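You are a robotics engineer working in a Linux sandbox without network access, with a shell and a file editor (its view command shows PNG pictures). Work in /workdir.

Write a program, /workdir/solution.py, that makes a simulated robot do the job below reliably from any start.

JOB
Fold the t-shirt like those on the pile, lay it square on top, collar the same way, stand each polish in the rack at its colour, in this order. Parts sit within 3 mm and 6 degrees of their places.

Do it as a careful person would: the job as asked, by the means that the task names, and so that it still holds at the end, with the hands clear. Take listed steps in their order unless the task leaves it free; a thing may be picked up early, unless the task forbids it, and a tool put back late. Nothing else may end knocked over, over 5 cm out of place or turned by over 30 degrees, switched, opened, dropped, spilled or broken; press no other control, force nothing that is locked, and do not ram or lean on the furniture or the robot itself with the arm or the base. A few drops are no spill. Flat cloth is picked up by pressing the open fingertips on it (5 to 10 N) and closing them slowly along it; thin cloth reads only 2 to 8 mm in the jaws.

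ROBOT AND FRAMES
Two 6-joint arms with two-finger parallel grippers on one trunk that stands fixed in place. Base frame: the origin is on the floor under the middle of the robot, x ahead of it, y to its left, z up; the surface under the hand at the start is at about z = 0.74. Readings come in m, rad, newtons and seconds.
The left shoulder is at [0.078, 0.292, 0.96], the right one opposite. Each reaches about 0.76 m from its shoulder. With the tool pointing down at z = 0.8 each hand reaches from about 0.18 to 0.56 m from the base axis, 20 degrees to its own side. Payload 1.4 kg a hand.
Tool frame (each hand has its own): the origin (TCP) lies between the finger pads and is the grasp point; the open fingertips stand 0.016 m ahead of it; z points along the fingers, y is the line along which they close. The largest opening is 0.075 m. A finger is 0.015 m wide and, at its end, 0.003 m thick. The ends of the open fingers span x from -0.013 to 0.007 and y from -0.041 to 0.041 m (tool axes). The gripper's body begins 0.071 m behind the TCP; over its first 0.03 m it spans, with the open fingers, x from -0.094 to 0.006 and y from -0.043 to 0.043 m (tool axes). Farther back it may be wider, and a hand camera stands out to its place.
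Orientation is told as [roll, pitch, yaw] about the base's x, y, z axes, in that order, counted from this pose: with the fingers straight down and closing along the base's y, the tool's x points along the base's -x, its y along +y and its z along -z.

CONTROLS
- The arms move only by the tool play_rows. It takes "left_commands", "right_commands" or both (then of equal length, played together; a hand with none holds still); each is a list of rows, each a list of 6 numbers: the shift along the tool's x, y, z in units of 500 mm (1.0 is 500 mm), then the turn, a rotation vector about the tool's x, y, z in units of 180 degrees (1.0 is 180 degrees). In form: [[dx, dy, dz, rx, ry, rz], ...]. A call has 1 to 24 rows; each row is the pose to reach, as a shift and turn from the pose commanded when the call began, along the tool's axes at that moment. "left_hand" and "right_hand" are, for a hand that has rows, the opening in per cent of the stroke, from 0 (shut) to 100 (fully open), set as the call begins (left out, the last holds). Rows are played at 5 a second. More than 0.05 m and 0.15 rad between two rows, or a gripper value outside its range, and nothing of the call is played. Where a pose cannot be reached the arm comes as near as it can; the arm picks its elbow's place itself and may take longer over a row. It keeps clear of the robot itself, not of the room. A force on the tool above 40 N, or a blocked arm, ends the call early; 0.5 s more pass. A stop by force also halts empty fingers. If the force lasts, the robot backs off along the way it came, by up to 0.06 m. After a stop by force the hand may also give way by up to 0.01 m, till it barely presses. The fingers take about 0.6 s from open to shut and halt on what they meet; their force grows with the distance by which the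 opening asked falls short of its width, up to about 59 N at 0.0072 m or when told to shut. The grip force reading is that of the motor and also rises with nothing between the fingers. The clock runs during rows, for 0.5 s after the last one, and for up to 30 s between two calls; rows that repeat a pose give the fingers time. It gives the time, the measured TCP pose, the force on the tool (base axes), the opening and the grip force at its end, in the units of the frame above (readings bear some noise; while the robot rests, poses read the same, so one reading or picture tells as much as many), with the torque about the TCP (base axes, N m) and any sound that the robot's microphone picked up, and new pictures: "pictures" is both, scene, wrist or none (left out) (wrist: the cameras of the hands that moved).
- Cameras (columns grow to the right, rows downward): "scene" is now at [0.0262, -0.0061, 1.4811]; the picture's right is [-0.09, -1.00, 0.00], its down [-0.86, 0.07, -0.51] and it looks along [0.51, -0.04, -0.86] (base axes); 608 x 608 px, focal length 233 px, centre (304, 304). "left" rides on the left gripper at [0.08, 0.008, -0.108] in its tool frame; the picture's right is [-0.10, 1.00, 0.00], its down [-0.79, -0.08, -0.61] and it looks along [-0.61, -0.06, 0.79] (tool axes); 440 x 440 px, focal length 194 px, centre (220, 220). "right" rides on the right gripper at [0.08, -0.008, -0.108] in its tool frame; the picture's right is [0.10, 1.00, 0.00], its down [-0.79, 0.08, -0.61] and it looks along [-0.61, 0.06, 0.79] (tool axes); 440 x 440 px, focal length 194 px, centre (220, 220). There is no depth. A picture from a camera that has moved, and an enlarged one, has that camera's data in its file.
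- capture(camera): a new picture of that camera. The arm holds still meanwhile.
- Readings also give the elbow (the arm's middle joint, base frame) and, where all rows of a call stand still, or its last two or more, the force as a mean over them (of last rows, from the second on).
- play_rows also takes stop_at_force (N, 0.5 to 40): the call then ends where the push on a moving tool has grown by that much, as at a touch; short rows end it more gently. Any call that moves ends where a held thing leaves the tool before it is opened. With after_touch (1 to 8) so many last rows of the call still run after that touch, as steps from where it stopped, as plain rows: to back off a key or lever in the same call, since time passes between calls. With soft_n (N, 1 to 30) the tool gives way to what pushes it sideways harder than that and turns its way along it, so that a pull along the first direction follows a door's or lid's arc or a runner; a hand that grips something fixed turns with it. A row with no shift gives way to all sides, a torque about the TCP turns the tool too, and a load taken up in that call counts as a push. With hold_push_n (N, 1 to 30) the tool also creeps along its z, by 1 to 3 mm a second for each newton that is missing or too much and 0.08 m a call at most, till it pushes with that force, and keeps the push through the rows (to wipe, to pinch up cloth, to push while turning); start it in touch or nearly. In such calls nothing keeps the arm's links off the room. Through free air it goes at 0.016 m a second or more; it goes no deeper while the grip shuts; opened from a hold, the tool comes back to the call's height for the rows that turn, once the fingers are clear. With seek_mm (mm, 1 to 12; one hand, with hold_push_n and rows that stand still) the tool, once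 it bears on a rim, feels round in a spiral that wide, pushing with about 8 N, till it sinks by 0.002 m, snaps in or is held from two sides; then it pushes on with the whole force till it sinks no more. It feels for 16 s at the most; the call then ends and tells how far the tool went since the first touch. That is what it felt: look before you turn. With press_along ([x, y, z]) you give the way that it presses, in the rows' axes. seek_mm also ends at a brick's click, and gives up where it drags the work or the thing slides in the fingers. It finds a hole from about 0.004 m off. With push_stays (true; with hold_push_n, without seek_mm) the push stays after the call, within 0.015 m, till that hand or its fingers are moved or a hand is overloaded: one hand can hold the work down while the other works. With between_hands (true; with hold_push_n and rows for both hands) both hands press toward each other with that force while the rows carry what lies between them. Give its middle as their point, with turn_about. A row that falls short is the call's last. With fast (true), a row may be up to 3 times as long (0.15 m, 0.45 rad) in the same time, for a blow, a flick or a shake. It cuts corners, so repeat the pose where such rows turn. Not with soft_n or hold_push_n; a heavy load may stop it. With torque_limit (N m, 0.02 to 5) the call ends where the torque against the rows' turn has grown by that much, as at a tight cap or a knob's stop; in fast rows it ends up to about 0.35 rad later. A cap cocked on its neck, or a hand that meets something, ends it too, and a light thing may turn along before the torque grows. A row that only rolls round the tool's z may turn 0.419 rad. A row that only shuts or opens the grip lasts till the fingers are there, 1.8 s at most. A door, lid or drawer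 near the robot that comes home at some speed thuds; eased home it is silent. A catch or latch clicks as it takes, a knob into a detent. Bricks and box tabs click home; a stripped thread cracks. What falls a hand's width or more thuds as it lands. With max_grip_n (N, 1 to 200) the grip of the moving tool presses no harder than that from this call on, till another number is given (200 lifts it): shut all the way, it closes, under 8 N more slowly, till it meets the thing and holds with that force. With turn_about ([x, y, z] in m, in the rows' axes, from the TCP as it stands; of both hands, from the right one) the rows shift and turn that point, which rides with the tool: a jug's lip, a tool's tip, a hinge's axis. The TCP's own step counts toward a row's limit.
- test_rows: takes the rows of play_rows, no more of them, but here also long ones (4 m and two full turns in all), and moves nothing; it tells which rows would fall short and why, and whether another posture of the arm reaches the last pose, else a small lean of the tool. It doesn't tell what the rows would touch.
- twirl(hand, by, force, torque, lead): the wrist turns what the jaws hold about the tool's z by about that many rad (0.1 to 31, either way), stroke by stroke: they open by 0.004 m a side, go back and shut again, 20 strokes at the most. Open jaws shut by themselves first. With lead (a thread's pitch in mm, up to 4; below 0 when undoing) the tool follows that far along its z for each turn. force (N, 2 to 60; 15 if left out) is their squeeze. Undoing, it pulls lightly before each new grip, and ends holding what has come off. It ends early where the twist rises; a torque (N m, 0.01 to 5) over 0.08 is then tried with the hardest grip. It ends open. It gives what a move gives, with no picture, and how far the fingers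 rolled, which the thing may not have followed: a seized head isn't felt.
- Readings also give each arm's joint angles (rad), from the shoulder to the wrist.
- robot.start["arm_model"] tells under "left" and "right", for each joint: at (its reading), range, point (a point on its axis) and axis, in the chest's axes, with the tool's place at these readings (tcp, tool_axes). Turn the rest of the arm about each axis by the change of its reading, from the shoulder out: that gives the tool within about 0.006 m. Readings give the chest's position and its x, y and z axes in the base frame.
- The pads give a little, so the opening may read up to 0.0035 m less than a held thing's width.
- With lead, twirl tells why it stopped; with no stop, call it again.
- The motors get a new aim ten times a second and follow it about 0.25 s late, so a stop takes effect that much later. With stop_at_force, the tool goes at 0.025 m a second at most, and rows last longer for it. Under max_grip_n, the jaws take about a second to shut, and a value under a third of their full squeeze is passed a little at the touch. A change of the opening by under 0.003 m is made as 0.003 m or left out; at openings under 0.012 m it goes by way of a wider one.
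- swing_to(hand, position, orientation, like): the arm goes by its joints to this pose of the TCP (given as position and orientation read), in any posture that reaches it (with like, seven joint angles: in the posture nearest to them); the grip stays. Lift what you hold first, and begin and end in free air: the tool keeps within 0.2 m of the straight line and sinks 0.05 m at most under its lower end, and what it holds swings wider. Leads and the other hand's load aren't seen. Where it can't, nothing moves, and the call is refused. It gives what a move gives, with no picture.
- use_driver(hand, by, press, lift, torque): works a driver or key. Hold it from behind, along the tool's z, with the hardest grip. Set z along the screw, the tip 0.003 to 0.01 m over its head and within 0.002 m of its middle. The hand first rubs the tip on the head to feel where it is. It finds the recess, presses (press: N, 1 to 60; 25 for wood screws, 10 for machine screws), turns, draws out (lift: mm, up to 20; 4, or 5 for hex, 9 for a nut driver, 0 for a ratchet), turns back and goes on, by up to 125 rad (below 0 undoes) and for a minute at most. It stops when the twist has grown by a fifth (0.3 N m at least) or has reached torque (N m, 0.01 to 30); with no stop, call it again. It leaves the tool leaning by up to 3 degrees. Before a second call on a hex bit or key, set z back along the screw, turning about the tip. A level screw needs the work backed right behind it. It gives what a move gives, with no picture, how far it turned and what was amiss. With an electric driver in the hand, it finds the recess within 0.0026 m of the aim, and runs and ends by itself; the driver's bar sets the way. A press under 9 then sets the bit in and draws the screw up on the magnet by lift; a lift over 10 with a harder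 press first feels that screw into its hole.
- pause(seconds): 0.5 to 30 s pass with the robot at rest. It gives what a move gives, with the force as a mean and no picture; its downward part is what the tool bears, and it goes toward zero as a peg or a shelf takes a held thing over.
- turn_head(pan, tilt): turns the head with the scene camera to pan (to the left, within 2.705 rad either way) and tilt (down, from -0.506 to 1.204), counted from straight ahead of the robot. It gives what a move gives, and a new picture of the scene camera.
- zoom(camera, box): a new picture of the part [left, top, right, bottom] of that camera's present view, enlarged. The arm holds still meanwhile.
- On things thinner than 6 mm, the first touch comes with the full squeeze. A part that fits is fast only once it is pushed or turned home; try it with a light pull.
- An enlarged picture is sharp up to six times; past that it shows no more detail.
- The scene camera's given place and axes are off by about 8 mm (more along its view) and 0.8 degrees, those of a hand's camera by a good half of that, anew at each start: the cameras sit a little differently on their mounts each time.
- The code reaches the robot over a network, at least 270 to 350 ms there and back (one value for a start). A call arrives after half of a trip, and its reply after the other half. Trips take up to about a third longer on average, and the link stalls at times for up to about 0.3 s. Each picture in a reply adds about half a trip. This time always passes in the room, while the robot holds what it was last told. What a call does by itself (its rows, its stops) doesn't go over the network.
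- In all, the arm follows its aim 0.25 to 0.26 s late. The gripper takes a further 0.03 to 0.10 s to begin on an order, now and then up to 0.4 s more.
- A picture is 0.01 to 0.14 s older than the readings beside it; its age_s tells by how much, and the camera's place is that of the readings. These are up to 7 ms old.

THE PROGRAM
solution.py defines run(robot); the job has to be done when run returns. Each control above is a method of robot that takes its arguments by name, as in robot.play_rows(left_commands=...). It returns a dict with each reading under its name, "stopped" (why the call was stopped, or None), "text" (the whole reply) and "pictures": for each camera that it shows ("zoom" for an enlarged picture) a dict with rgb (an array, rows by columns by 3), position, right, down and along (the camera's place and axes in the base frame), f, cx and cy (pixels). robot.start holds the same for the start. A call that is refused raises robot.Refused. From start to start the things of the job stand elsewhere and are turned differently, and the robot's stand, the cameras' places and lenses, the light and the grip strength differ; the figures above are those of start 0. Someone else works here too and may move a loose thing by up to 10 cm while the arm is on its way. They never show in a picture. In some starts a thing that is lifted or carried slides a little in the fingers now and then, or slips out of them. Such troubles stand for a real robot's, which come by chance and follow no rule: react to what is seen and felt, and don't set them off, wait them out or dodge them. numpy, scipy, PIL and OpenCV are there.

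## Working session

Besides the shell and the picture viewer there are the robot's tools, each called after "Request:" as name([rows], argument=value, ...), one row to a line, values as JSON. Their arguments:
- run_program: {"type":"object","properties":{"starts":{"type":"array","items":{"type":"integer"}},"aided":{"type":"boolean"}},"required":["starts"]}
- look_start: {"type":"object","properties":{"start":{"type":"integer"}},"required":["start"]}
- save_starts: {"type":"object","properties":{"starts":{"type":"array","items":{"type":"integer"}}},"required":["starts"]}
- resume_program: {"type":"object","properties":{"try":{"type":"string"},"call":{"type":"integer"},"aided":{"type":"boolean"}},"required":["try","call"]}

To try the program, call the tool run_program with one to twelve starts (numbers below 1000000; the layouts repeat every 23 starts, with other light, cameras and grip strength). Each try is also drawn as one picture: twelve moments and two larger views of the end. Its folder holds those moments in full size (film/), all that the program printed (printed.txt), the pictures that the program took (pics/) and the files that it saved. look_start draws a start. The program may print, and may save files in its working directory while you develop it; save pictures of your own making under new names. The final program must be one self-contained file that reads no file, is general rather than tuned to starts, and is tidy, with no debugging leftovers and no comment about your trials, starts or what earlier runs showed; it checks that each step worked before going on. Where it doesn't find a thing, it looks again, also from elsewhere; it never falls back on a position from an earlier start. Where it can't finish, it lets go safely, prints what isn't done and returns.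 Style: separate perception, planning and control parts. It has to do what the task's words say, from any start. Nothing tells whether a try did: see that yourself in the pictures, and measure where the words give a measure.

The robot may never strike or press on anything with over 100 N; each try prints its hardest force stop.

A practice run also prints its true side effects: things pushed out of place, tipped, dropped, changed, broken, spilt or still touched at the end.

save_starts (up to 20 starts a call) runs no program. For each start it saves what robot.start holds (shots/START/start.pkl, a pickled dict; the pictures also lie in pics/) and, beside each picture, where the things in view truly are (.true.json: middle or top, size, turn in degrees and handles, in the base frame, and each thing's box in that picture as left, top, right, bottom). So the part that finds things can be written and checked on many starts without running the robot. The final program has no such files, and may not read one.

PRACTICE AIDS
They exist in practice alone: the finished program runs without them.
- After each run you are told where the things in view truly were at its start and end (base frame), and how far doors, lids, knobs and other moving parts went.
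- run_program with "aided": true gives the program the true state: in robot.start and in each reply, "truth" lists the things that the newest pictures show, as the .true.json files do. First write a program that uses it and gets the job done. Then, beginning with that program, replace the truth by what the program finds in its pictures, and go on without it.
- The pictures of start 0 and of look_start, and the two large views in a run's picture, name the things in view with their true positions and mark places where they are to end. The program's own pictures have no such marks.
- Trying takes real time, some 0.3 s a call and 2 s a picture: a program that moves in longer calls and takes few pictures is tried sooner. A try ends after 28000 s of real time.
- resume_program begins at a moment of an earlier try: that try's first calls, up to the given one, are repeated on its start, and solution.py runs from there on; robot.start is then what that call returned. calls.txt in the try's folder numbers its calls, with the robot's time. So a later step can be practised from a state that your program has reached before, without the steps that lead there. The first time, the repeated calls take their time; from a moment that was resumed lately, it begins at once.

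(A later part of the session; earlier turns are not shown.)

```bash
cd /workdir && cat src/e_polish.py src/e_run.py src/c_polish.py; cat src/dbg.py; cat x12.py; cat x14.py
```

```text
class Racker:
    """Moves the polishes with the left hand. Each is known by the number of its hole."""
    SQUEEZE, SHIRT_REACH = 40, 0.18

    def __init__(self, arms, head):
        self.arms, self.head = arms, head
        self.rack = self.colours = self.reacher = None
        self.feet, self.seated, self.levels = {}, set(), []

    def views(self):
        """Pictures of the polishes' side of the table, the head's and then the hand's, while they are asked for."""
        self.arms.park("left")
        yield from self.head.looks(POLISH_AREA[0].origin, 0.36)
        for place, heading in POLISH_VIEWS:
            yield self.arms.look("left", self.arms.models["left"].nearest(place, attitude(heading)))

    def take_stock(self, picture, rack):
        if self.colours is None:
            self.colours = rack.colours
        self.rack, self.reacher = rack, Reacher(self.arms.models["left"], rack)
        self.feet = bottles_by_colour(picture, rack, self.colours)
        if len(self.feet) == len(HOLES):
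            self.seated = {hole for hole in self.seated if rack.covers(self.feet[hole])}
        self.feet.update({hole: rack.seats[hole] for hole in self.seated})
        log('SURVEY', self.rack.frame, self.rack.likeness, self.seated, {int(h): f.round(3) for h, f in self.feet.items()})  #DBG

    def survey(self):
        """Finds the rack and the bottles. It looks on till all are in the rack, or one is seen or held that is not."""
        found = False
        for picture in self.views():
            rack = Rack(picture, self.rack and self.rack.frame)
            if rack.likeness > 0.45:
                self.take_stock(picture, rack)
                found = True
                if len(self.seated) == len(HOLES) or len(self.feet) + self.holding() > len(self.seated):
                    break
        if not found:
            raise Trouble("the rack is not in sight")

    def others(self, hole):
        return [foot for other, foot in self.feet.items() if other != hole]

    def holding(self):
        return 0.01 < self.arms.gap("left") < 0.018

    def see_bottle(self, guess, reaches):
        """A picture from the hand's camera, a bottle's pose within reach of a guess, and the share found of it."""
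        picture = self.arms.look("left")
        bottle, _ = fit_bottle(picture, guess, reaches)
        close_up = self.arms.close_up("left", bottle[0] + 0.022 * UP, 0.035)
        keep('see', self, picture, close=close_up, guess=guess, first=bottle, reaches=reaches, tool=self.arms.pose('left'), truth=self.arms.reply.get('truth'))  #DBG
        return picture, *refit_bottle(close_up, bottle)

    def take(self, hole, move):
        """Picks a bottle up by its cap. Gives how it sits in the hand, or None if it was not there."""
        foot = self.feet[hole]
        pose = Reacher.pose(foot, move.pick, move.lean)
        self.arms.travel({"left": raised(pose, Reacher.CARRY)}, {"left": raised(pose, 0.04)}, opening=Reacher.OPENING)
        _, bottle, share = self.see_bottle((foot, np.eye(3)), (0.022, 0.022, 0))
        log('PRE', hole, (1000 * (bottle[0] - foot)).round(1), round(share, 2))  #DBG
        if share > 0.42:
            pose = Reacher.pose(bottle[0] + Reacher.GRIP_HEIGHT * (bottle[1][:, 2] - UP), move.pick, move.lean)
            self.arms.follow({"left": [raised(pose, 0.02), raised(pose, -0.001)]}, 0.012)
            if not self.arms.stay(["left"], opening=0.0, max_grip_n=self.SQUEEZE):
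                self.arms.stay(["left"], opening=0.0)
        load = Load(self.arms.pose("left"), bottle)
        if not self.holding():
            self.arms.stay(["left"], opening=Reacher.OPENING)
        self.arms.follow({"left": [raised(pose, Reacher.CARRY)]}, 0.02)
        return load if self.holding() else None

    def bring(self, load, move, height):
        """Carries the bottle till it hangs at a height over its goal. Gives the tool's axes there."""
        pose = load.hand(move.goal, Reacher.pose(move.goal, move.put, move.lean)[1])
        self.arms.travel({"left": raised(pose, Reacher.CARRY)}, {"left": raised(pose, height)})
        return pose[1]

    def sight(self, load):
        """A picture from the hand's camera, and how the bottle sits in the hand now."""
        picture, bottle, share = self.see_bottle(load.bottle(self.arms.pose("left")), (0.012, 0.012, 0.012))
        log('HELD', round(share, 2), 'moved', (1000 * (bottle[0] - load.bottle(self.arms.pose('left'))[0])).round(1), 'tilt', np.degrees(bottle[1][:2, 2]).round(1))  #DBG
        return picture, Load(self.arms.pose("left"), bottle) if share > 0.4 else load

    def let_go(self):
        here = self.arms.pose("left")
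        self.arms.follow({"left": [raised(here, -0.004)] * 2})
        self.arms.stay(["left"], 2, opening=Reacher.RELEASE)
        self.arms.follow({"left": [raised(here, 0.03), raised(here, Reacher.CARRY)]}, 0.016)

    def set_down(self, load, move):
        """Stands the bottle on the table."""
        axes = self.bring(load, move, 0.02)
        _, load = self.sight(load)
        pose = load.hand(move.goal, load.upright(axes))
        self.arms.follow({"left": [pose] + [self.reacher.arm.pressing(pose, -1.5 * UP, move.goal)] * 2}, 0.006)
        log('SET', (1000 * (load.bottle(self.arms.pose('left'))[0] - move.goal)).round(1))  #DBG
        self.let_go()

    def sight_hole(self, picture, hole, load):
        """The middle of a hole's rim as the hand's camera sees it, or None.
        The rack's level is best known from the first sightings, when no bottles hid it."""
        hand = self.arms.pose("left")
        guess = flat_pose(self.rack.frame, np.mean(self.levels[:3] or [RACK_TOP]))
        rack, share = fit_rack(picture, guess, hiding(hand, [load.bottle(hand)[0]] + self.others(hole)),
                               0.0015 if self.levels else 0.0075)
        log('SIGHT', hole, 'rack', (1000 * (rack[0] - guess[0])).round(1), round(share, 2)); SHOTS[-1].update(rack_pose=rack, hole=hole)  #DBG
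        if share < 0.5:
            return None
        rim = rim_of(rack, hole)
        if share > 0.7:
            self.levels.append(rim[2])
        level = np.mean(self.levels[:3] or [rim[2]])
        log('LEVEL', round(1000 * (level - rim[2]), 1))  #DBG
        return at_height(picture.on_level(picture.pixels(rim), level), level)

    def work_in(self, load, aim, axes, direction):
        """One try at the hole. Gives how far past and how far below the aim the bottle's foot ends."""
        def foot_after(poses):
            self.arms.follow({"left": [(place + off / 2, turn) for place, turn in poses]})
            foot = load.bottle(self.arms.pose("left"))[0] - aim
            log('STAGE', len(poses), (1000 * np.r_[Frame((0, 0), direction).to_local(foot), foot[2]]).round(1))  #DBG
            return foot[:2] @ unit(direction), -foot[2]

        scoop = load.scoop(self.reacher.arm, aim, axes, direction)
        off = self.arms.settle("left", scoop.above)
        past, depth = foot_after(scoop.gentle)
        if depth < 0.004:
            past, depth = foot_after(scoop.harder)
        return foot_after(scoop.righting) if depth > 0.002 else (past, depth)

    def insert(self, hole, load, move):
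        """Works the bottle into its hole and lets go. If its foot slides on over the rack's top, the next try is
        aimed shorter. If it does not go in at all, it is lifted clear and kept hold of."""
        axes, onward = self.bring(load, move, 0.032), 0.0
        for direction in move.put + 180 + np.array([0, 0, 40, -40, 0]):
            if not self.holding():
                break
            picture, load = self.sight(load)
            rim, axes = self.sight_hole(picture, hole, load), load.upright(axes)
            if rim is None:
                break
            past, depth = self.work_in(load, rim + at_height(onward * unit(direction), 0.0), axes, direction)
            if self.holding() and depth > (0.0048 if past < 0.005 else 0.006):
                log('TRY IN')  #DBG
                self.let_go()
                self.seated.add(hole)
                return
            log('TRY RIM')  #DBG
            onward = np.clip(onward + 0.005 - past, -0.004, 0.002)
            out = [raised(self.arms.pose("left"), 0.014), load.hand(rim + 0.022 * UP, axes)]
            self.arms.follow({"left": out}, 0.008)
        self.arms.follow({"left": [load.hand(move.goal + Reacher.CARRY * UP, axes)]}, 0.02)

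    def put_back(self, hole, load, move):
        """Stands a bottle that did not go in on the table again."""
        self.survey()
        spot = self.reacher.free_spot(move.goal, self.others(hole))
        self.set_down(load, move._replace(goal=spot, put=self.reacher.arm.bearing(spot)))

    def move_aside(self, hole):
        """Takes a bottle to a free spot. Tells whether there was a way."""
        spot = self.reacher.free_spot(self.feet[hole], self.others(hole))
        move = self.reacher.move(self.feet[hole], spot, self.others(hole))
        log('ASIDE', hole, move)  #DBG
        load = move and self.take(hole, move)
        if load:
            self.set_down(load, move)
        return bool(move)

    def clear_the_way(self):
        """Stands aside the bottles that the shirt would sweep over."""
        for _ in range(2 * len(HOLES)):
            self.survey()
            near = [hole for hole, foot in self.feet.items()
                    if foot[1] < self.SHIRT_REACH and not self.rack.covers(foot)]
            if not any(self.move_aside(hole) for hole in sorted(near, key=lambda hole: self.feet[hole][0])):
                return

    def fill(self):
        """Fills the rack from its far side on."""
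        tries = collections.Counter()
        while True:
            self.survey()
            waiting = [hole for hole in self.feet if hole not in self.seated and tries[hole] < 3]
            if not waiting:
                break
            waiting.sort(key=lambda hole: -length(self.rack.seats[hole] - self.reacher.arm.waist))
            moves = ((hole, self.reacher.move(self.feet[hole], self.rack.seats[hole], self.others(hole)))
                     for hole in waiting)
            hole, move = next((pair for pair in moves if pair[1]), (min(waiting, key=tries.__getitem__), None))
            log('MOVE', hole, move)  #DBG
            tries[hole] += 1
            if move is None:
                self.move_aside(hole)
            elif load := self.take(hole, move):
                self.insert(hole, load, move)
                if self.holding():
                    self.put_back(hole, load, move)
        if len(self.seated) < len(HOLES):
            raise Trouble(f"only {len(self.seated)} of {len(HOLES)} polishes stand in the rack")


def attempt(arms, goal, *steps):
    """Does steps in order and tells whether all of them worked. If one fails, the hands let go and leave."""
    try:
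        for step in steps:
            step()
    except (Trouble, arms.robot.Refused, ValueError, IndexError) as trouble:
        log(traceback.format_exc())  #DBG
        print(f"Not done: {goal} ({trouble}).")
        arms.withdraw()
        return False
    print(f"Done: {goal}.")
    return True


def run(robot):
    arms = Arms(robot)
    head = Head(robot)
    folder, racker = Folder(arms, head), Racker(arms, head)
    if not attempt(arms, "getting ready", lambda: arms.park(*HANDS), head.face_table, folder.calibrate):
        print("Not done: the shirt is not folded and the polishes are not in the rack.")
        return
    attempt(arms, "making room for the shirt", racker.clear_the_way)
    attempt(arms, "folding the shirt onto the pile", folder.fold_in_half, folder.fetch_pile, folder.fold_onto_pile)
    attempt(arms, "leaving the pile in its place", folder.return_pile)
    attempt(arms, "standing the polishes in the rack", racker.fill)



class Reacher:
    """Plans how the left hand holds a bottle by its cap: leaning enough to reach, and clear of other things."""
    OPENING, RELEASE, GRIP_HEIGHT, PAD, CARRY = 0.04, 0.025, 0.045, np.array([-0.001, 0.0, -0.01]), 0.075
    LEANS, TURNS, SPAN = np.arange(14, 59, 2.0), np.arange(-100, 101, 10.0), 0.503
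    SIDING = Frame((0.4, 0.35), 0), 0.09, 0.1
    CAMERA = np.array([(x, 0.0, -0.11) for x in (0.0, 0.02, 0.04)]
                      + [LENS + (0.79 * up + 0.61 * back, 0.008 + y, 0.61 * up - 0.79 * back)
                         for up in (-0.022, 0, 0.022) for y in (-0.022, 0, 0.022) for back in (-0.002, 0.026)])

    def __init__(self, arm, rack):
        self.arm, self.rack = arm, rack

    @classmethod
    def pose(cls, base, heading, lean):
        """The hand's pose on a bottle that stands at base."""
        axes = attitude(heading, np.asarray(lean)[..., None] * unit(heading))
        return base + cls.GRIP_HEIGHT * UP - axes @ cls.PAD, axes

    def clearance(self, place, axes, opening, bottles):
        """How far the hand keeps from the table, the rack and the bottles that stand at these places."""
        fingers = [(x, side * min(opening / 2 + 0.003 + 0.34 * back, 0.043), -back)
                   for back in np.arange(0, 0.12, 0.015)
                   for x in (0.007, -0.001 - 0.3 * back, -0.009 - 0.65 * back) for side in (-1, 1)]
        points = place[..., None, :] + np.r_[fingers, self.CAMERA] @ np.swapaxes(axes, -1, -2)
        outside = (abs(self.rack.frame.to_local(points)) - RACK_SIZE / 2).max(-1)
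        room = 0.008 + np.minimum(points[..., 2] - TABLE, np.maximum(outside, points[..., 2] - RACK_TOP))
        for bottle in bottles:
            radius = np.where(points[..., 2] > TABLE + 0.04, CAP_RADIUS, BOTTLE_RADIUS)
            room = np.minimum(room, np.maximum(length(points[..., :2] - bottle[:2]) - radius,
                                               points[..., 2] - TABLE - BOTTLE_HEIGHT))
        return room.min(-1)

    def headings(self, base, opening, others):
        """For each lean the best heading of the hand at a bottle's place, and what it costs."""
        leans, turns = np.meshgrid(self.LEANS, self.TURNS, indexing="ij")
        headings = self.arm.bearing(base) + turns
        place, axes = self.pose(base, headings, leans)
        room = self.clearance(place, axes, opening, others)
        if self.rack.covers(base):
            scooping = self.pose(base + 0.007 * UP, headings, leans + Load.TILT)
            room = np.minimum(room, self.clearance(*scooping, opening, others))
        costs = 0.002 * abs(turns) + 60 * np.maximum(0, 0.018 - room)
        usable = room > 0.007
        for height, span in ((0, self.SPAN), (0.035, self.SPAN), (self.CARRY, self.SPAN + 0.006)):
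            usable &= self.arm.reaches(place + height * UP, axes, span)
        costs[~usable] = np.inf
        return headings[np.arange(len(leans)), costs.argmin(1)], costs.min(1)

    def move(self, source, goal, others):
        """The cheapest way to take a bottle from source to goal, or None."""
        picks, pick_costs = self.headings(source, self.OPENING, others)
        puts, put_costs = self.headings(goal, self.RELEASE, others)
        costs = pick_costs + put_costs + 0.012 * self.LEANS
        best = costs.argmin()
        return Move(costs[best], self.LEANS[best], picks[best], puts[best], goal) if costs[best] < np.inf else None

    def free_spot(self, source, others):
        """A place on the table that is clear of the shirt, the rack and the other bottles."""
        spots = grid(*self.SIDING, 0.01).reshape(-1, 2)
        room = np.min([length(spots - foot[:2]) for foot in others] + [0.4 * length(spots - self.rack.frame.origin)], 0)
        return at_height(spots[np.argmax(np.minimum(room, 0.1) - 0.02 * length(spots - source[:2]))], TABLE)


Move = collections.namedtuple("Move", "cost lean pick put goal")


class Load:
    """How a bottle sits in the hand: its foot and axes, in the tool's axes."""
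    TILT, SHORT = 7, 0.004

    def __init__(self, hand, bottle):
        self.foot, self.axes = (bottle[0] - hand[0]) @ hand[1], hand[1].T @ bottle[1]

    def bottle(self, hand):
        return hand[0] + hand[1] @ self.foot, hand[1] @ self.axes

    def hand(self, foot, axes):
        """The pose with these axes in which the bottle's foot is at a place."""
        return foot - axes @ self.foot, axes

    def upright(self, axes):
        """The tool's axes, turned if the bottle is clearly aslant in them."""
        tilt = np.cross(axes @ self.axes[:, 2], UP)
        return turned(axes, tilt * (1 - 0.02 / length(tilt))) if length(tilt) > 0.035 else axes

    def scoop(self, arm, rim, axes, direction):
        """Poses that work the bottle into a hole. From above it, the tilted foot dips in with its low edge
        and is drawn against the hole's wall, which centres it: gently, then harder. Last it is righted."""
        def step(short, tilt, swerve, pull, push):
            way = at_height(unit(direction + swerve), 0.0)
            foot = rim - short * self.SHORT * way
            pose = self.hand(foot, turned(axes, np.radians(tilt * self.TILT) * np.cross(UP, way)))
            return arm.pressing(pose, pull * way - push * UP, foot)

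        def draw(first, last):
            return [step(max(0, 1 - pull), 1, 35 * np.sin(2 * np.pi * t), pull, 0.9)
                    for t, pull in zip(np.linspace(1 / 7, 1, 7), np.linspace(first, last, 7))]

        dip = [step(1, 1, 0, 0, push) for push in (0, 0.5, 0.9)]
        righting = [step(0, 1 - t, 0, 0.8 * (1 - t), 1 + 1.5 * t) for t in (0.25, 0.5, 0.75, 1, 1)]
        return Scoop(raised(dip[0], 0.007), dip + draw(0.2, 0.9), draw(1.1, 1.8), righting)


Scoop = collections.namedtuple("Scoop", "above gentle harder righting")


# ---------------------------------------------------------------- debugging wrapper (never in the final file)
import pickle, sys, traceback, time
np.set_printoptions(precision=4, suppress=True, linewidth=200)
def log(*a):
    with open('log.txt', 'a') as f: print(*a, file=f)
Frame.__repr__ = lambda s: f'F({s.origin[0]:.4f},{s.origin[1]:.4f},{s.angle:.1f})'
RECORD = []; LIMIT = [1e9]
_play = Arms.play
def play(s, poses, opening=None, **o):
    if s.reply['clock'] > LIMIT[0]: raise KeyboardInterrupt
    done = _play(s, poses, opening, **o); r = s.reply
    f = sys._getframe(1)
    while f.f_code.co_name in ('follow', 'travel', 'stay', 'press', 'park', 'look', 'settle'): f = f.f_back
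    tag = f'{f.f_code.co_name}:{f.f_lineno}'
    for h in poses:
        p, R = s.reading(h); cp, cR = poses[h][-1]
        log(f"{r['clock']:6.1f} {tag} {h[0]}{len(poses[h])} p", np.round(s.pose(h)[0], 3), 'err', np.round(1000 * (p - cp)).astype(int), 'rot', np.round(np.degrees(turn_between(cR, R))).astype(int),
            'F', np.round(r[h + '_ft_force']).astype(int), 'gap', round(1000 * r[h + '_finger_gap'], 1), round(r[h + '_finger_force']), r['stopped'] or '')
    std = ('clock', 'left_', 'right_', 'chest', 'head pan', 'left joints allow', 'right joints allow', 'truth', 'pictures', 'stops so far')
    extra = [l for l in r['text'].split('\n') if not l.startswith(std)]
    if extra: log('    TEXT', extra)
    if o.get('pictures'):
        for t in r.get('truth', []):
            if t['name'].startswith('folded') and f.f_code.co_name not in ('take', 'sight', 'stand'): log('   truth', t['centre'], t['yaw'] + 90)
        if f.f_code.co_name in ('view_pile', 'pat', 'edges'): log('   rel', rel(r.get('truth', [])))
    RECORD.append((tag, {h: poses[h][-1] for h in poses}, {h: s.models[h].error for h in HANDS}, {k: v for k, v in r.items() if k not in ('text',)}))
    return done
Arms.play = play
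LOOKS = []
_look = Head.look
def look(s, *a):
    z = s.robot.zoom
    class R:
        def zoom(self, **k):
            r = z(**k); self.r = r; return r
    real, s.robot = s.robot, R()
    try: p = _look(s, *a)
    finally: rr, s.robot = s.robot, real
    LOOKS.append((sys._getframe(1).f_code.co_name, rr.r['pictures']['zoom'], s.colour, s.error, rr.r.get('truth', []), rr.r.get('clock')))
    for t in rr.r.get('truth', []):
        if t['name'].startswith('folded'): log('   truth', t['centre'], t['yaw'] + 90)
    return p
Head.look = look
SHOTS = []
def plain(p): return dict(rgb=np.clip(p.rgb * 150, 0, 255).round().astype(np.uint8), position=p.position, right=p.axes[0], down=p.axes[1], along=p.axes[2], f=p.focal, cx=p.centre[0] + 0.5, cy=p.centre[1] + 0.5)
def keep(tag, job, picture, **more):
    SHOTS.append(dict(tag=tag, picture=plain(picture), hand=job.arms.pose('left'), clock=job.arms.reply['clock'], **{k: plain(v) if isinstance(v, Picture) else v for k, v in more.items()}))
def calibrate_left(arms, f):
    target = Target(f.find_shirt(), f.shirt); hand = 'left'; shots = []
    for place, heading, tilt, towards in CALIBRATION_VIEWS[hand]:
        arms.travel({hand: arms.models[hand].nearest(place, attitude(heading, tilt * unit(towards)))})
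        arms.stay([hand], pictures="wrist"); shots.append((arms.reading(hand), arms.reply["pictures"][hand]))
    colour = table_colour(shots[0][1])
    arms.models[hand], agreement = calibrated(hand, [(reading, Picture(data, colour)) for reading, data in shots], target); arms.colours[hand] = colour
def dump(**more):
    pickle.dump(dict(shots=SHOTS, record=RECORD, looks=LOOKS, **more), open('record.pkl', 'wb'))
def snap(picture, name, frame, z, reach):
    g = frame.to_base(np.stack(np.mgrid[reach:-reach:400j, reach:-reach:400j], -1))
    im = np.clip(np.nan_to_num(picture.colours(at_height(g, z))) * [230, 200, 160], 0, 255).astype(np.uint8).copy()
    for a in (-1, 1):
        for b in (-1, 1): cv2.circle(im, (int(200 - b * 0.1075 / reach * 200), int(200 - a * 0.122 / reach * 200)), 2, (255, 0, 0), -1)
    cv2.imwrite(name + '.png', im[..., ::-1])
def variant(robot, starts):
    for i, s in enumerate(starts):
        if abs(robot.start['left_position'][0] - KEYS[s][0]) + abs(robot.start['left_position'][1] - KEYS[s][1]) < 0.002: return i
    return 0
def test(arms, way):
    r = arms.robot.test_rows(**{h + '_commands': arms.rows(h, way[h]) for h in way})
    return [l for l in r['text'].split('\n') if not l.startswith(('clock', 'left_', 'right_', 'chest', 'head pan', 'truth', 'pictures'))]
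def rel(tr):
    sl = sorted([t for t in tr if t['name'].startswith('folded')], key=lambda t: t['centre'][2]); sh = [t for t in tr if t['name'] == 'green t-shirt']
    if not sl or not sh or sh[0]['centre'][2] < 0.76: return ''
    top = Frame(sl[-1]['centre'], sl[-1]['yaw'] + 90); sh = sh[0]
    f = lambda p: np.round(1000 * np.r_[top.to_local(p), p[2] - 0.782]).astype(int).tolist()
    return dict(c=f(sh['centre']), corners=sorted(f(p) for p in sh['corners']), neck=f(sh['neck']) if 'neck' in sh else None, top=round(1000 * (sh['top_z'] - 0.782)), open=sh['lies_open'])
def pat(f, fold):
    f.arms.stay(['right'], pictures='wrist')
    poses = fold.over_pile(0.075, 0.02)
    f.arms.follow(by_hand([fold.over_pile(0.075, h) for h in (0.11, 0.07)]), opening=0.04)
    f.arms.follow({h: [p] + [f.arms.models[h].pressing(p, -3 * UP)] * 3 for h, p in poses.items()}, 0.015)
    f.arms.follow(by_hand([fold.over_pile(0.075, h) for h in (0.03, 0.05, 0.08, 0.12)]), 0.025)
def edges(f):
    for i, (a, l) in enumerate(((0.11, 0.1), (-0.125, -0.105))):
        picture = f.view_pile(f.pile.point(a, l)); keep('edge', f, picture, pile=f.pile.row, truth=f.arms.reply.get('truth')); snap(picture, f'e_edge{i}', f.pile, 0.79, 0.2)
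_run = run
def run(robot):
    LIMIT[0] = 1000
    try: _run(robot)
    except BaseException: log(traceback.format_exc()); print(traceback.format_exc()[-300:])
    dump()
def run(robot):
    arms = Arms(robot)
    def show(tag):
        r = arms.reading('left'); t = arms.told['left']
        print(tag, arms.reply['clock'], (1000 * (r[0] - t[0])).round(1), np.degrees(turn_between(t[1], r[1])).round(1), arms.reply['left_joint angles'], [l for l in arms.reply['text'].split('\n') if not l.startswith(('clock', 'left_', 'right_', 'chest', 'head pan', 'left joints', 'right joints'))], arms.reply['stopped'])
    def anchor():
        place, axes = backed(arms.told['left'], TIP)
        arms.reply = robot.swing_to(hand='left', position=place.tolist(), orientation=Rotation.from_matrix(axes @ TOOL_DOWN).as_euler('xyz').tolist(), like=list(arms.reply['left_joint angles']))
    arms.stay(['left'], opening=0.04)
    arms.rise(['left'], 0.17); arms.park('left'); show('parked')
    anchor(); show('anchored'); arms.stay(['left']); show('stay')
    arms.told['left'] = arms.told['left'][0] + (0.02, 0, -0.01), turned(arms.told['left'][1], np.array([0, 0.07, 0]))
    arms.park('left'); show('offset'); anchor(); show('anchored'); arms.stay(['left']); show('stay')
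    arms.travel({'left': Reacher.pose(np.array([0.45, 0.42, 0.82]), 10, 26)}); show('away')
    arms.park('left'); show('parked')
    for x in (0.66, 0.675, 0.69):
        low = Reacher.pose(np.array([x, 0.42, 0.79]), 11, 28)
        arms.travel({'left': Reacher.pose(np.array([0.6, 0.42, 0.83]), 11, 28)}); arms.follow({'left': [raised(low, -0.02)]}); show('low')
        for h in (0.03, 0.045, 0.06):
            p = raised(low, h); print('span', arm_bend(posture(WAIST['left'], *p))[0].round(4))
            arms.follow({'left': [p]}, 0.016); show('up')
        arms.park('left'); show('parked'); arms.stay(['left'], 3); show('stay'); anchor(); show('anchored')
```

```bash
cd /workdir && head -c 5000 runs/047_start5013/printed.txt; ls runs/045_start5017; ls runs/045_start5017/pics | head -80; cat rv.py
```

```text
parked 552.4 [-0.1 -0.8 -1. ] [ 0.3  0.3 -0.6] [-0.969, 0.34, 0.0, 1.553, 1.162, 1.578, -0.003] [] None
anchored 553.5 [-0.2  0.  -0.4] [ 0.2  0.1 -0.4] [-0.972, 0.339, 0.0, 1.553, 1.161, 1.574, -0.003] [] None
stay 554.6 [-0.3  0.  -0.4] [ 0.2  0.1 -0.4] [-0.972, 0.339, 0.0, 1.553, 1.161, 1.574, -0.003] [] None
offset 556.3 [-20.6  -2.1   7.3] [-0.2 -3.7  0. ] [-1.051, 0.258, 0.0, 1.625, 1.141, 1.508, -0.066] [] None
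anchored 557.4 [0.5 0.6 0.4] [ 0.1 -0.4  0.2] [-0.977, 0.339, 0.0, 1.548, 1.162, 1.566, 0.003] [] None
stay 558.5 [0.4 0.5 0.2] [-0.  -0.5  0.1] [-0.977, 0.34, 0.0, 1.548, 1.162, 1.564, 0.002] [] None
away 561.5 [1.1 0.8 3.1] [-0.  -0.3  0.4] [-0.312, 0.339, 0.0, 1.883, 0.463, 1.511, -0.117] [] None
parked 564.5 [ 2.5 -0.  -2.1] [ 0.  -0.2 -0.4] [-0.969, 0.344, 0.0, 1.552, 1.155, 1.569, 0.002] [] None
low 572.0 [0. 0. 0.] [0. 0. 0.] [-0.209, 1.244, 0.0, 0.49, 0.881, 1.559, -0.01] ['stops so far: 1, the hardest at 40 N', 'stopped (left hand): the force on the tool passed its limit at 40 N (the readings are from after the stop); the commanded pose is now the measured one'] stopped (left hand): the force on the tool passed its limit at 40 N (the readings are from after the stop); the commanded pose is now the measured one
span 0.5337
up 575.1 [0. 0. 0.] [0. 0. 0.] [-0.208, 1.325, 0.0, 0.548, 0.925, 1.56, -0.012] ['stops so far: 2, the hardest at 40 N'] None
span 0.5379
up 578.5 [0. 0. 0.] [0. 0. 0.] [-0.208, 1.302, 0.0, 0.518, 1.014, 1.562, -0.012] ['stops so far: 3, the hardest at 40 N'] None
span 0.5425
up 581.7 [0. 0. 0.] [0. 0. 0.] [-0.209, 1.33, 0.0, 0.522, 1.04, 1.56, -0.012] ['stops so far: 4, the hardest at 40 N'] None
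parked 585.6 [7.1 6.2 8.5] [ 1.6 -2.9 -0.2] [-0.981, 0.323, 0.0, 1.534, 1.147, 1.543, -0.005] ['stops so far: 4, the hardest at 40 N'] None
stay 587.1 [5.6 4.2 7. ] [ 1.2 -2.6 -0.2] [-0.981, 0.323, 0.0, 1.541, 1.148, 1.545, -0.005] ['stops so far: 4, the hardest at 40 N'] None
anchored 588.2 [0.8 0.1 0.9] [-0.  -0.5 -0.1] [-0.977, 0.339, 0.0, 1.546, 1.164, 1.564, 0.0] ['stops so far: 4, the hardest at 40 N'] None
low 595.4 [0. 0. 0.] [0. 0. 0.] [-0.204, 1.283, 0.0, 0.466, 1.002, 1.559, -0.012] ['stops so far: 5, the hardest at 40 N', 'stopped (left hand): the force on the tool passed its limit at 40 N (the readings are from after the stop); the commanded pose is now the measured one'] stopped (left hand): the force on the tool passed its limit at 40 N (the readings are from after the stop); the commanded pose is now the measured one
span 0.5479
up 598.2 [0. 0. 0.] [0. 0. 0.] [-0.208, 1.297, 0.0, 0.525, 1.007, 1.56, -0.014] ['stops so far: 6, the hardest at 40 N'] None
span 0.552
up 601.5 [0. 0. 0.] [0. 0. 0.] [-0.206, 1.304, 0.0, 0.503, 1.058, 1.56, -0.012] ['stops so far: 7, the hardest at 40 N'] None
span 0.5565
up 604.6 [0. 0. 0.] [0. 0. 0.] [-0.206, 1.328, 0.0, 0.504, 1.082, 1.56, -0.012] ['stops so far: 8, the hardest at 40 N'] None
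parked 608.5 [4.6 4.1 6.1] [ 1.2 -2.6 -0.2] [-0.983, 0.318, 0.0, 1.552, 1.14, 1.545, -0.007] ['stops so far: 8, the hardest at 40 N'] None
stay 610.1 [3.9 3.1 5.3] [ 1.1 -2.5 -0.2] [-0.983, 0.318, 0.0, 1.555, 1.141, 1.545, -0.007] ['stops so far: 8, the hardest at 40 N'] None
anchored 611.2 [-1.1  0.1  0.8] [ 0.2 -0.4  0.4] [-0.979, 0.333, 0.0, 1.555, 1.159, 1.569, 0.003] ['stops so far: 8, the hardest at 40 N'] None
low 618.2 [0. 0. 0.] [0. 0. 0.] [-0.201, 1.248, 0.0, 0.431, 0.988, 1.566, -0.007] ['stops so far: 8, the hardest at 40 N'] None
span 0.5621
up 621.7 [0. 0. 0.] [0. 0. 0.] [-0.204, 1.307, 0.0, 0.55, 1.021, 1.566, -0.009] ['stops so far: 9, the hardest at 40 N'] None
span 0.5661
up 624.7 [0. 0. 0.] [0. 0. 0.] [-0.204, 1.349, 0.0, 0.541, 1.103, 1.562, -0.009] ['stops so far: 11, the hardest at 40 N', 'stopped (left hand): the force on the tool passed its limit at 40 N (the readings are from after the stop); the commanded pose is now the measured one'] stopped (left hand): the force on the tool passed its limit at 40 N (the readings are from after the stop); the commanded pose is now the measured one
span 0.5705
up 628.1 [0. 0. 0.] [0. 0. 0.] [-0.201, 1.335, 0.0, 0.534, 1.15, 1.562, -0.009] ['stops so far: 12, the hardest at 40 N'] None
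parked 631.9 [9.3 4.3 0.2] [ 1.2 -2.5 -0.2] [-0.972, 0.333, 0.0, 1.557, 1.122, 1.546, 0.002] ['stops so far: 12, the hardest at 40 N'] None
stay 633.4 [9.  4.1 0.2] [ 1.2 -2.5 -0.2] [-0.972, 0.333, 0.0, 1.557, 1.124, 1.546, 0.002] ['stops so far: 12, the hardest at 40 N'] None
anchored 634.5 [ 0.7 -0.9  0.7] [ 0.1 -0.4 -0. ] [-0.974, 0.335, 0.0, 1.553, 1.162, 1.566, 0.002] ['stops so far: 12, the hardest at 40 N'] None
calls.txt
film
film.png
pics
printed.txt
solution.py
000_left.json
000_left.png
000_right.json
000_right.png
000_scene.json
000_scene.png
002_scene.json
002_scene.png
004_zoom.json
004_zoom.png
007_left.json
007_left.png
009_left.json
009_left.png
012_left.json
012_left.png
014_left.json
014_left.png
017_left.json
017_left.png
022_right.json
022_right.png
024_right.json
024_right.png
027_right.json
027_right.png
030_right.json
030_right.png
032_right.json
032_right.png
037_zoom.json
037_zoom.png
039_zoom.json
039_zoom.png
042_left.json
042_left.png
043_zoom.json
043_zoom.png
049_left.json
049_left.png
051_zoom.json
051_zoom.png
059_zoom.json
059_zoom.png
062_left.json
062_left.png
063_zoom.json
063_zoom.png
069_left.json
069_left.png
070_zoom.json
070_zoom.png
078_zoom.json
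078_zoom.png
080_zoom.json
080_zoom.png
084_zoom.json
084_zoom.png
101_zoom.json
101_zoom.png
103_zoom.json
103_zoom.png
105_right.json
105_right.png
119_right.json
119_right.png
134_right.json
134_right.png
147_right.json
147_right.png
150_zoom.json
150_zoom.png
154_zoom.json
154_zoom.png
159_right.json
159_right.png
170_right.json
170_right.png
182_right.json
182_right.png
# rectified top views of the pile from the right camera (as laid / at the end), aligned on the print
import sys,glob,json,os,numpy as np,cv2,importlib
from PIL import Image, ImageDraw
S=importlib.import_module('sol039')
def load(f):
    d=json.load(open(f[:-3]+'json')); d['rgb']=np.array(Image.open(f).convert('RGB')); return d
def views(d):
    P=sorted(f for f in glob.glob(d+'/pics/*.png'))
    names=[os.path.basename(f)[4:-4] for f in P]
    R=[i for i,n in enumerate(names) if n=='right'][6:]
    last=R[-1]
    # first right picture after the last pair of head zooms that precede a right picture
    laid=[i for i in R if names[i-1]=='zoom' and names[i-2]=='zoom'][-1]
    if d>"runs/043" or "runs/041"<d<"runs/042": laid=R[R.index(laid)+1]
    return P[laid],P[last],P[[i for i,n in enumerate(names) if n=='zoom'][0]],P[R[0]-0]
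def top(f,z=0.797):
    d=load(f); col=np.percentile(d['rgb'].reshape(-1,3),85,axis=0); p=S.Picture(d,1.0)
    return p
if __name__=='__main__':
    ims=[]
    for d in sorted(sum([glob.glob('runs/'+a) for a in sys.argv[2:]],[])):
        laid,last,z0,_=views(d)
        f=laid if sys.argv[1]=='laid' else last
        dz=load(z0); sc=load(sorted(glob.glob(d+'/pics/*_scene.png'))[1]); pz=S.Picture(dz,S.table_colour(sc)).corrected(S.head_camera_error(S.Picture(sc,S.table_colour(sc))))
        sh=S.Shirt(pz,S.find_garment(pz,(0.5,-0.14),(0.36,0.4),S.CLOTH_TOP))
        col=S.table_colour(load(sorted(glob.glob(d+'/pics/*_right.png'))[1]))
        p=S.Picture(load(f),col)
        c=p.position[:2]
        fr=S.PileMark(sh.pattern,S.LAID_TOP,S.LAID_PRINT).find(p,S.Frame(c,0),0.2,180) or S.Frame(c,0)
        r=0.2; g=fr.to_base(np.stack(np.mgrid[r:-r:400j,r:-r:400j],-1))
        im=np.clip(np.nan_to_num(p.colours(S.at_height(g,0.795)))*[230,200,160],0,255).astype(np.uint8).copy()
        for a in(-1,1):
            for b in(-1,1): cv2.circle(im,(int(200-b*107.5),int(200-a*122)),2,(255,0,0),-1)
        I=Image.fromarray(im); ImageDraw.Draw(I).text((3,3),d[5:]+' '+os.path.basename(f),fill=(255,0,0)); ims.append(I)
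    M=Image.new('RGB',(400*min(4,len(ims)),400*((len(ims)+3)//4)))
    for k,I in enumerate(ims): M.paste(I,(k%4*400,k//4*400))
    M.save('m.png')
```

```bash
cd /workdir && python3 rv.py laid '045_*' && echo ok; cat ed.py; cat fake.py | head -80; ls runs | sed 's/_start.*//' | sort | uniq -c | tail -15
```

```text
ok
def sub(path, old, new, count=1):
    s=open(path).read(); assert s.count(old)>=1, (path, old); open(path,'w').write(s.replace(old,new,count))
def between(path, a, b, new):
    s=open(path).read(); i=s.index(a); j=s.index(b,i); open(path,'w').write(s[:i]+new+s[j:])
"""kinematic dry run of solution.py: checks row limits and reach"""
import numpy as np, pickle, sys, os, traceback
from scipy.spatial.transform import Rotation as Rot
import lib1 as L, surv
class Fake:
    class Refused(Exception): pass
    def __init__(s,start):
        s.start=pickle.load(open(f'/workdir/shots/{start}/start.pkl','rb')); s.sv=surv.load()[start%23]
        s.p={h:(np.array(s.start[h+'_position']),L.rpy2R(s.start[h+'_orientation'])) for h in L.H}; s.t=0; s.gap={h:0.075 for h in L.H}
    def rep(s,**k):
        d={'clock':s.t,'stopped':None,'text':'clock','pictures':{h:s.start['pictures'][h] for h in L.H}}
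        for h in L.H:
            p,R=s.p[h]; d[h+'_position']=p; d[h+'_orientation']=Rot.from_matrix(R@L.R0).as_euler('xyz'); d[h+'_ft_force']=[0,0,0]; d[h+'_wrist_torque']=[0,0,0]; d[h+'_finger_gap']=max(0.014 if h=='left' else 0.006,s.gap[h]); d[h+'_finger_force']=0
        d.update(k); return d
    def pause(s,**k): return s.rep()
    def turn_head(s,**k): return s.rep(pictures=s.sv[0]['pictures'])
    def zoom(s,**k): return s.rep(pictures={'zoom':s.sv[3]['pictures']['zoom'] if k['camera']=='scene' and k['box'][2]<330 else s.sv[0]['pictures']['scene']})
    def play_rows(s,**k):
        for h in L.H:
            if h+'_commands' not in k: continue
            p0,Q=s.p[h]; prev=(p0,Q); n=len(k[h+'_commands']); assert 1<=n<=24
            if h+'_hand' in k: s.gap[h]=k[h+'_hand']*0.00075
            bad=[]
            for r in k[h+'_commands']:
                p=p0+Q@np.array(r[:3])*0.5; R=Q@Rot.from_rotvec(np.array(r[3:])*np.pi).as_matrix(); m=3 if k.get('fast') else 1
                assert np.linalg.norm(p-prev[0])<=0.05*m and Rot.from_matrix(R@prev[1].T).magnitude()<=0.15*m,'row too long'
                tp=p+L.TIP*R[:,2]; D,a,q1,q3,q4,q5,q6=j=L.joints(h,tp,R); cam=p+R@[0.08,0,-0.108]
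                if D>0.512 or abs(q4)>1.5 or abs(q6)>2.04 or abs(q5)>1.5 or D<0.17 or cam[2]<0.765: bad.append((np.round(tp,3),np.round(j,2),round(cam[2],3)))
                prev=(p,R)
            if bad: print('  t',round(s.t,1),h,len(bad),bad[-1])
            s.p[h]=prev
        s.t+=n*0.2+0.9; return s.rep()
if __name__=='__main__':
    os.chdir('/tmp'); sys.path.insert(0,'/workdir'); import solution as S
    S.calibrated=lambda h,v,t:(S.Arm(h),1.0)
    S.find_bottles0=S.find_bottles; S.fit_bottle=lambda p,pose,*a:(pose,0.9); S.fit_rack=lambda p,f,*a:(f,0.9); S.Folder.find_half=lambda s:(s.arms.park(*S.HANDS),setattr(s,'half',type('H',(),dict(frame=S.HALF_FOLD_PLACE,emblem=S.HALF_FOLD_PLACE.moved(-0.04),points=s.shirt.points,end_at=lambda l:0.07))))
    S.has_moved=lambda p,q:False; S.lies_neatly=lambda *a:True; S.Racker.clear_the_way=S.Racker.fill=lambda s:s.survey()
    S.Folder.find_pile=lambda s,e: (s.arms.look("right",S.view_of(s.arms.models["right"],e.origin,0.33,100)),e)[1]
    for st in map(int,sys.argv[1:]):
        open('log.txt','w'); f=Fake(st); print('start',st)
        try: S.run(f)
        except Exception: traceback.print_exc()
        print('  time',round(f.t))
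     12 033
     12 034
     12 035
     12 036
     12 037
     12 038
     12 039
      2 040
      1 041
      1 042
     12 043
     12 044
     12 045
      1 046
      1 047
```

View /workdir/m.png

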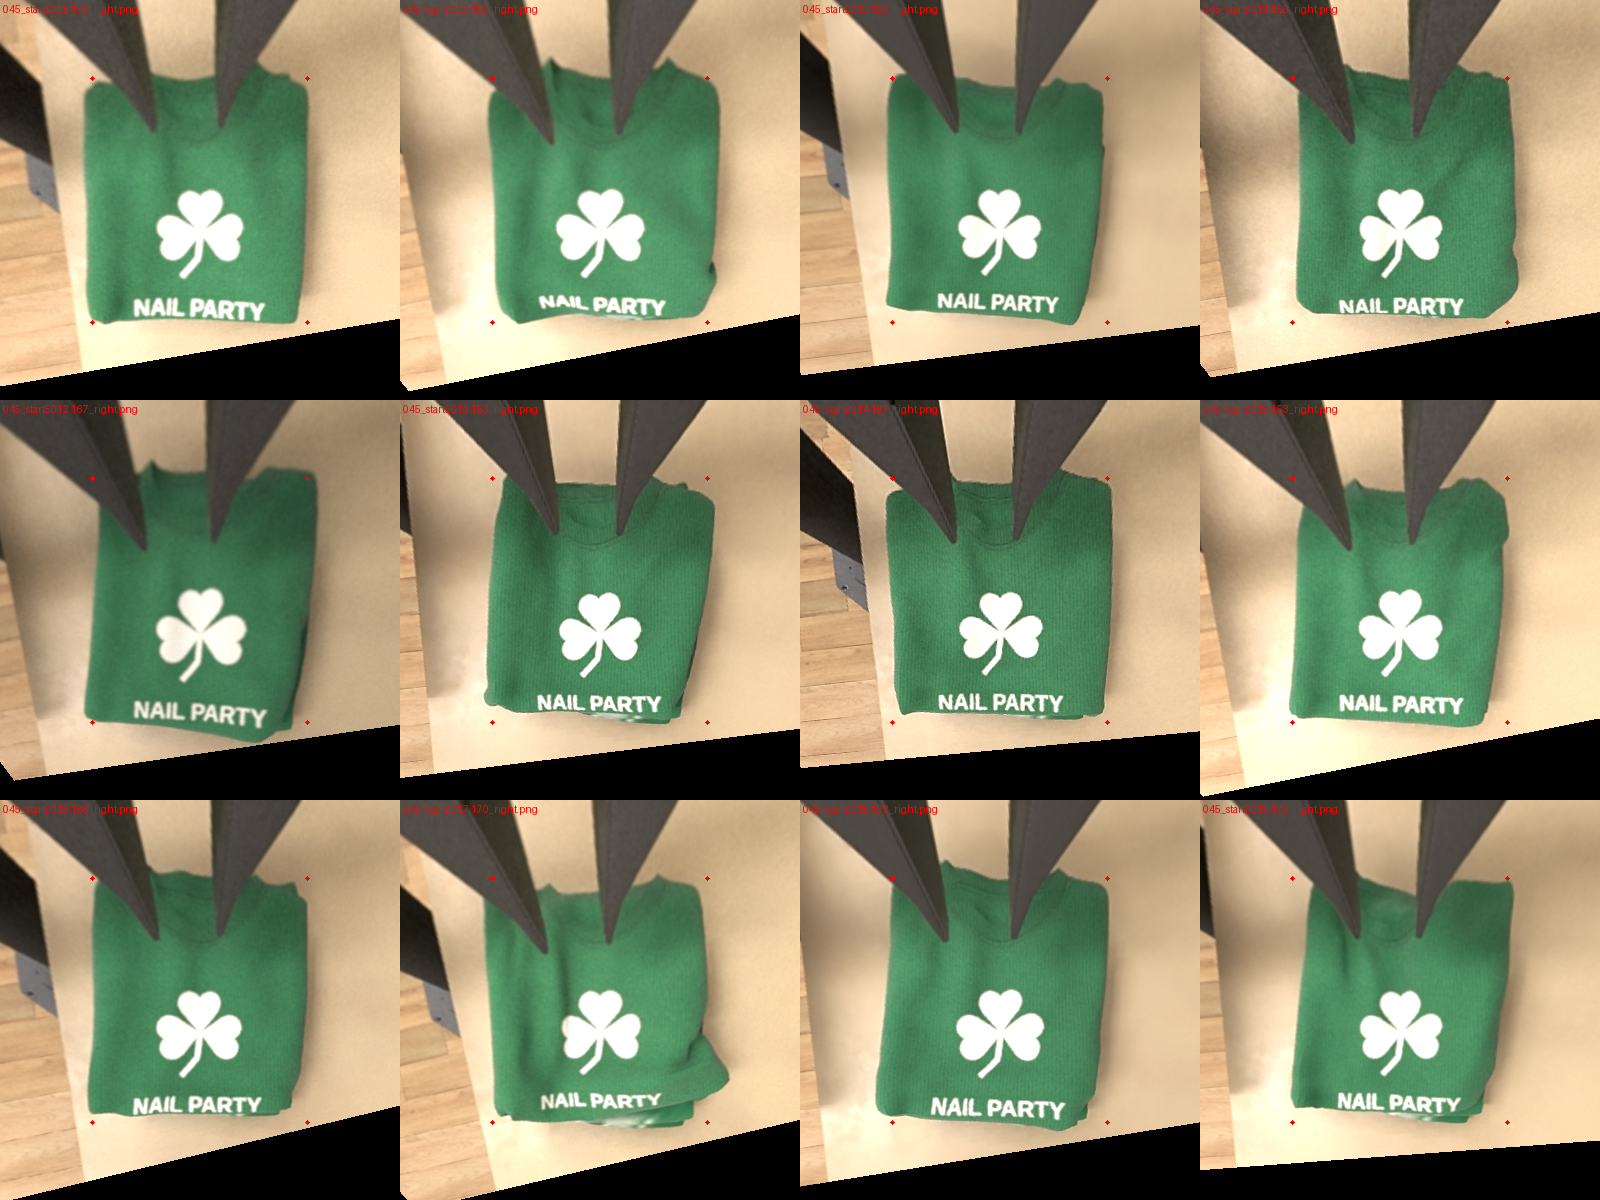

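```bash
cd /workdir && sed -n 148,172p runs/045_start5017/calls.txt | cut -c1-260; cat t71.py | head -50
```

```text
148 361.5 s play_rows
149 367.7 s play_rows
150 369.1 s play_rows
151 370.4 s play_rows
152 372.4 s play_rows
153 374.4 s play_rows
154 375.7 s play_rows
155 376.7 s play_rows
156 378.1 s play_rows
157 380.2 s play_rows
158 382.8 s play_rows
159 383.9 s play_rows
160 389.1 s play_rows
161 390.5 s play_rows
162 391.8 s play_rows
163 393.2 s play_rows
164 394.7 s play_rows
165 395.9 s play_rows
166 396.9 s play_rows
167 398.4 s play_rows
168 400.4 s play_rows
169 402.6 s play_rows
170 403.7 s play_rows
171 405.5 s play_rows
172 406.6 s play_rows
import glob,os,json,pickle,numpy as np,cv2,importlib
from rv import load
from t30 import U
from scipy import optimize
from scipy.spatial.transform import Rotation
S=importlib.import_module('sol045')
np.set_printoptions(suppress=True,linewidth=200,precision=4)
r=U(open('runs/044_start5000/record.pkl','rb')).load()
MOUNT={}
for hand in S.HANDS:
    recs=[x for x in r['record'] if hand in (x[3].get('pictures') or {})]
    rep=recs[0][3]; d0=rep['pictures'][hand]
    R=Rotation.from_euler('xyz',rep[hand+'_orientation']).as_matrix()@S.TOOL_DOWN; t=np.array(rep[hand+'_position'])+S.TIP*R[:,2]
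    p0=S.Picture(d0); MOUNT[hand]=(R.T@p0.axes.T,R.T@(p0.position-t))
def reading_of(hand,p):
    M,m=MOUNT[hand]; R=p.axes.T@np.linalg.inv(M); u,_,v=np.linalg.svd(R); R=u@v
    return p.position-R@m,R
def views_of(d,hand):
    D=[load(f) for f in sorted(glob.glob(f'{d}/pics/*_{hand}.png'))[1:6]]; col=S.table_colour(D[0])
    P=[S.Picture(x,col) for x in D]
    return [(reading_of(hand,p),p) for p in P]
ENDS=np.array([(0,-0.039,-0.002),(0,0.039,-0.002)])
def finger_ends(views):
    (place, axes), picture = views[0]
    shade = np.median([picture.rgb[..., 1] for _, picture in views], 0)
    ends = []
    for guess in picture.pixels(place + ENDS @ axes.T):
        pixels = np.float32(guess + np.stack(np.mgrid[-24:24:0.25, -28:28:0.25], -1))
        window = cv2.remap(shade, pixels, None, cv2.INTER_LINEAR)
        dark = pixels[S.patches(window < 1.55 * np.percentile(window, 4), 1)[0]]
        ends.append(dark[dark[:, 1] < dark[:, 1].min() + 6].mean(0))
    return np.array(ends)
if __name__=='__main__':
    print(MOUNT)
    o=pickle.load(open('ends.pkl','rb')); res={h:[] for h in S.HANDS}; old={h:[] for h in S.HANDS}
    for s,(d,e) in o.items():
        for h in S.HANDS:
            v=views_of(d,h); res[h].append(finger_ends(v)); old[h].append(e[h][:,:2])
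    for h in S.HANDS:
        a=np.array(res[h]); b=a-np.array(old[h]); print(h,a.mean(0).ravel(),b.mean(0).ravel(),b.std(0).ravel(),abs(b-b.mean(0)).max())
        sep=a[:,1]-a[:,0]; print('roll',np.degrees(np.arctan2(sep[:,1],sep[:,0])).std())
    def f(x):
        out=[]
        for h in S.HANDS:
            (t,R),p=views_of('runs/044_start5000',h)[0]
            out.append((p.pixels(t+np.array([(x[0],-x[1],x[2]),(x[0],x[1],x[2])])@R.T)-np.mean(res[h],0)).ravel())
        return np.concatenate(out)
    for z in (-0.002,-0.003,-0.004):
        fit=optimize.least_squares(lambda x:f(np.r_[x,z]),[0,0.039],x_scale=0.001,diff_step=None); print(z,fit.x,fit.fun)
```

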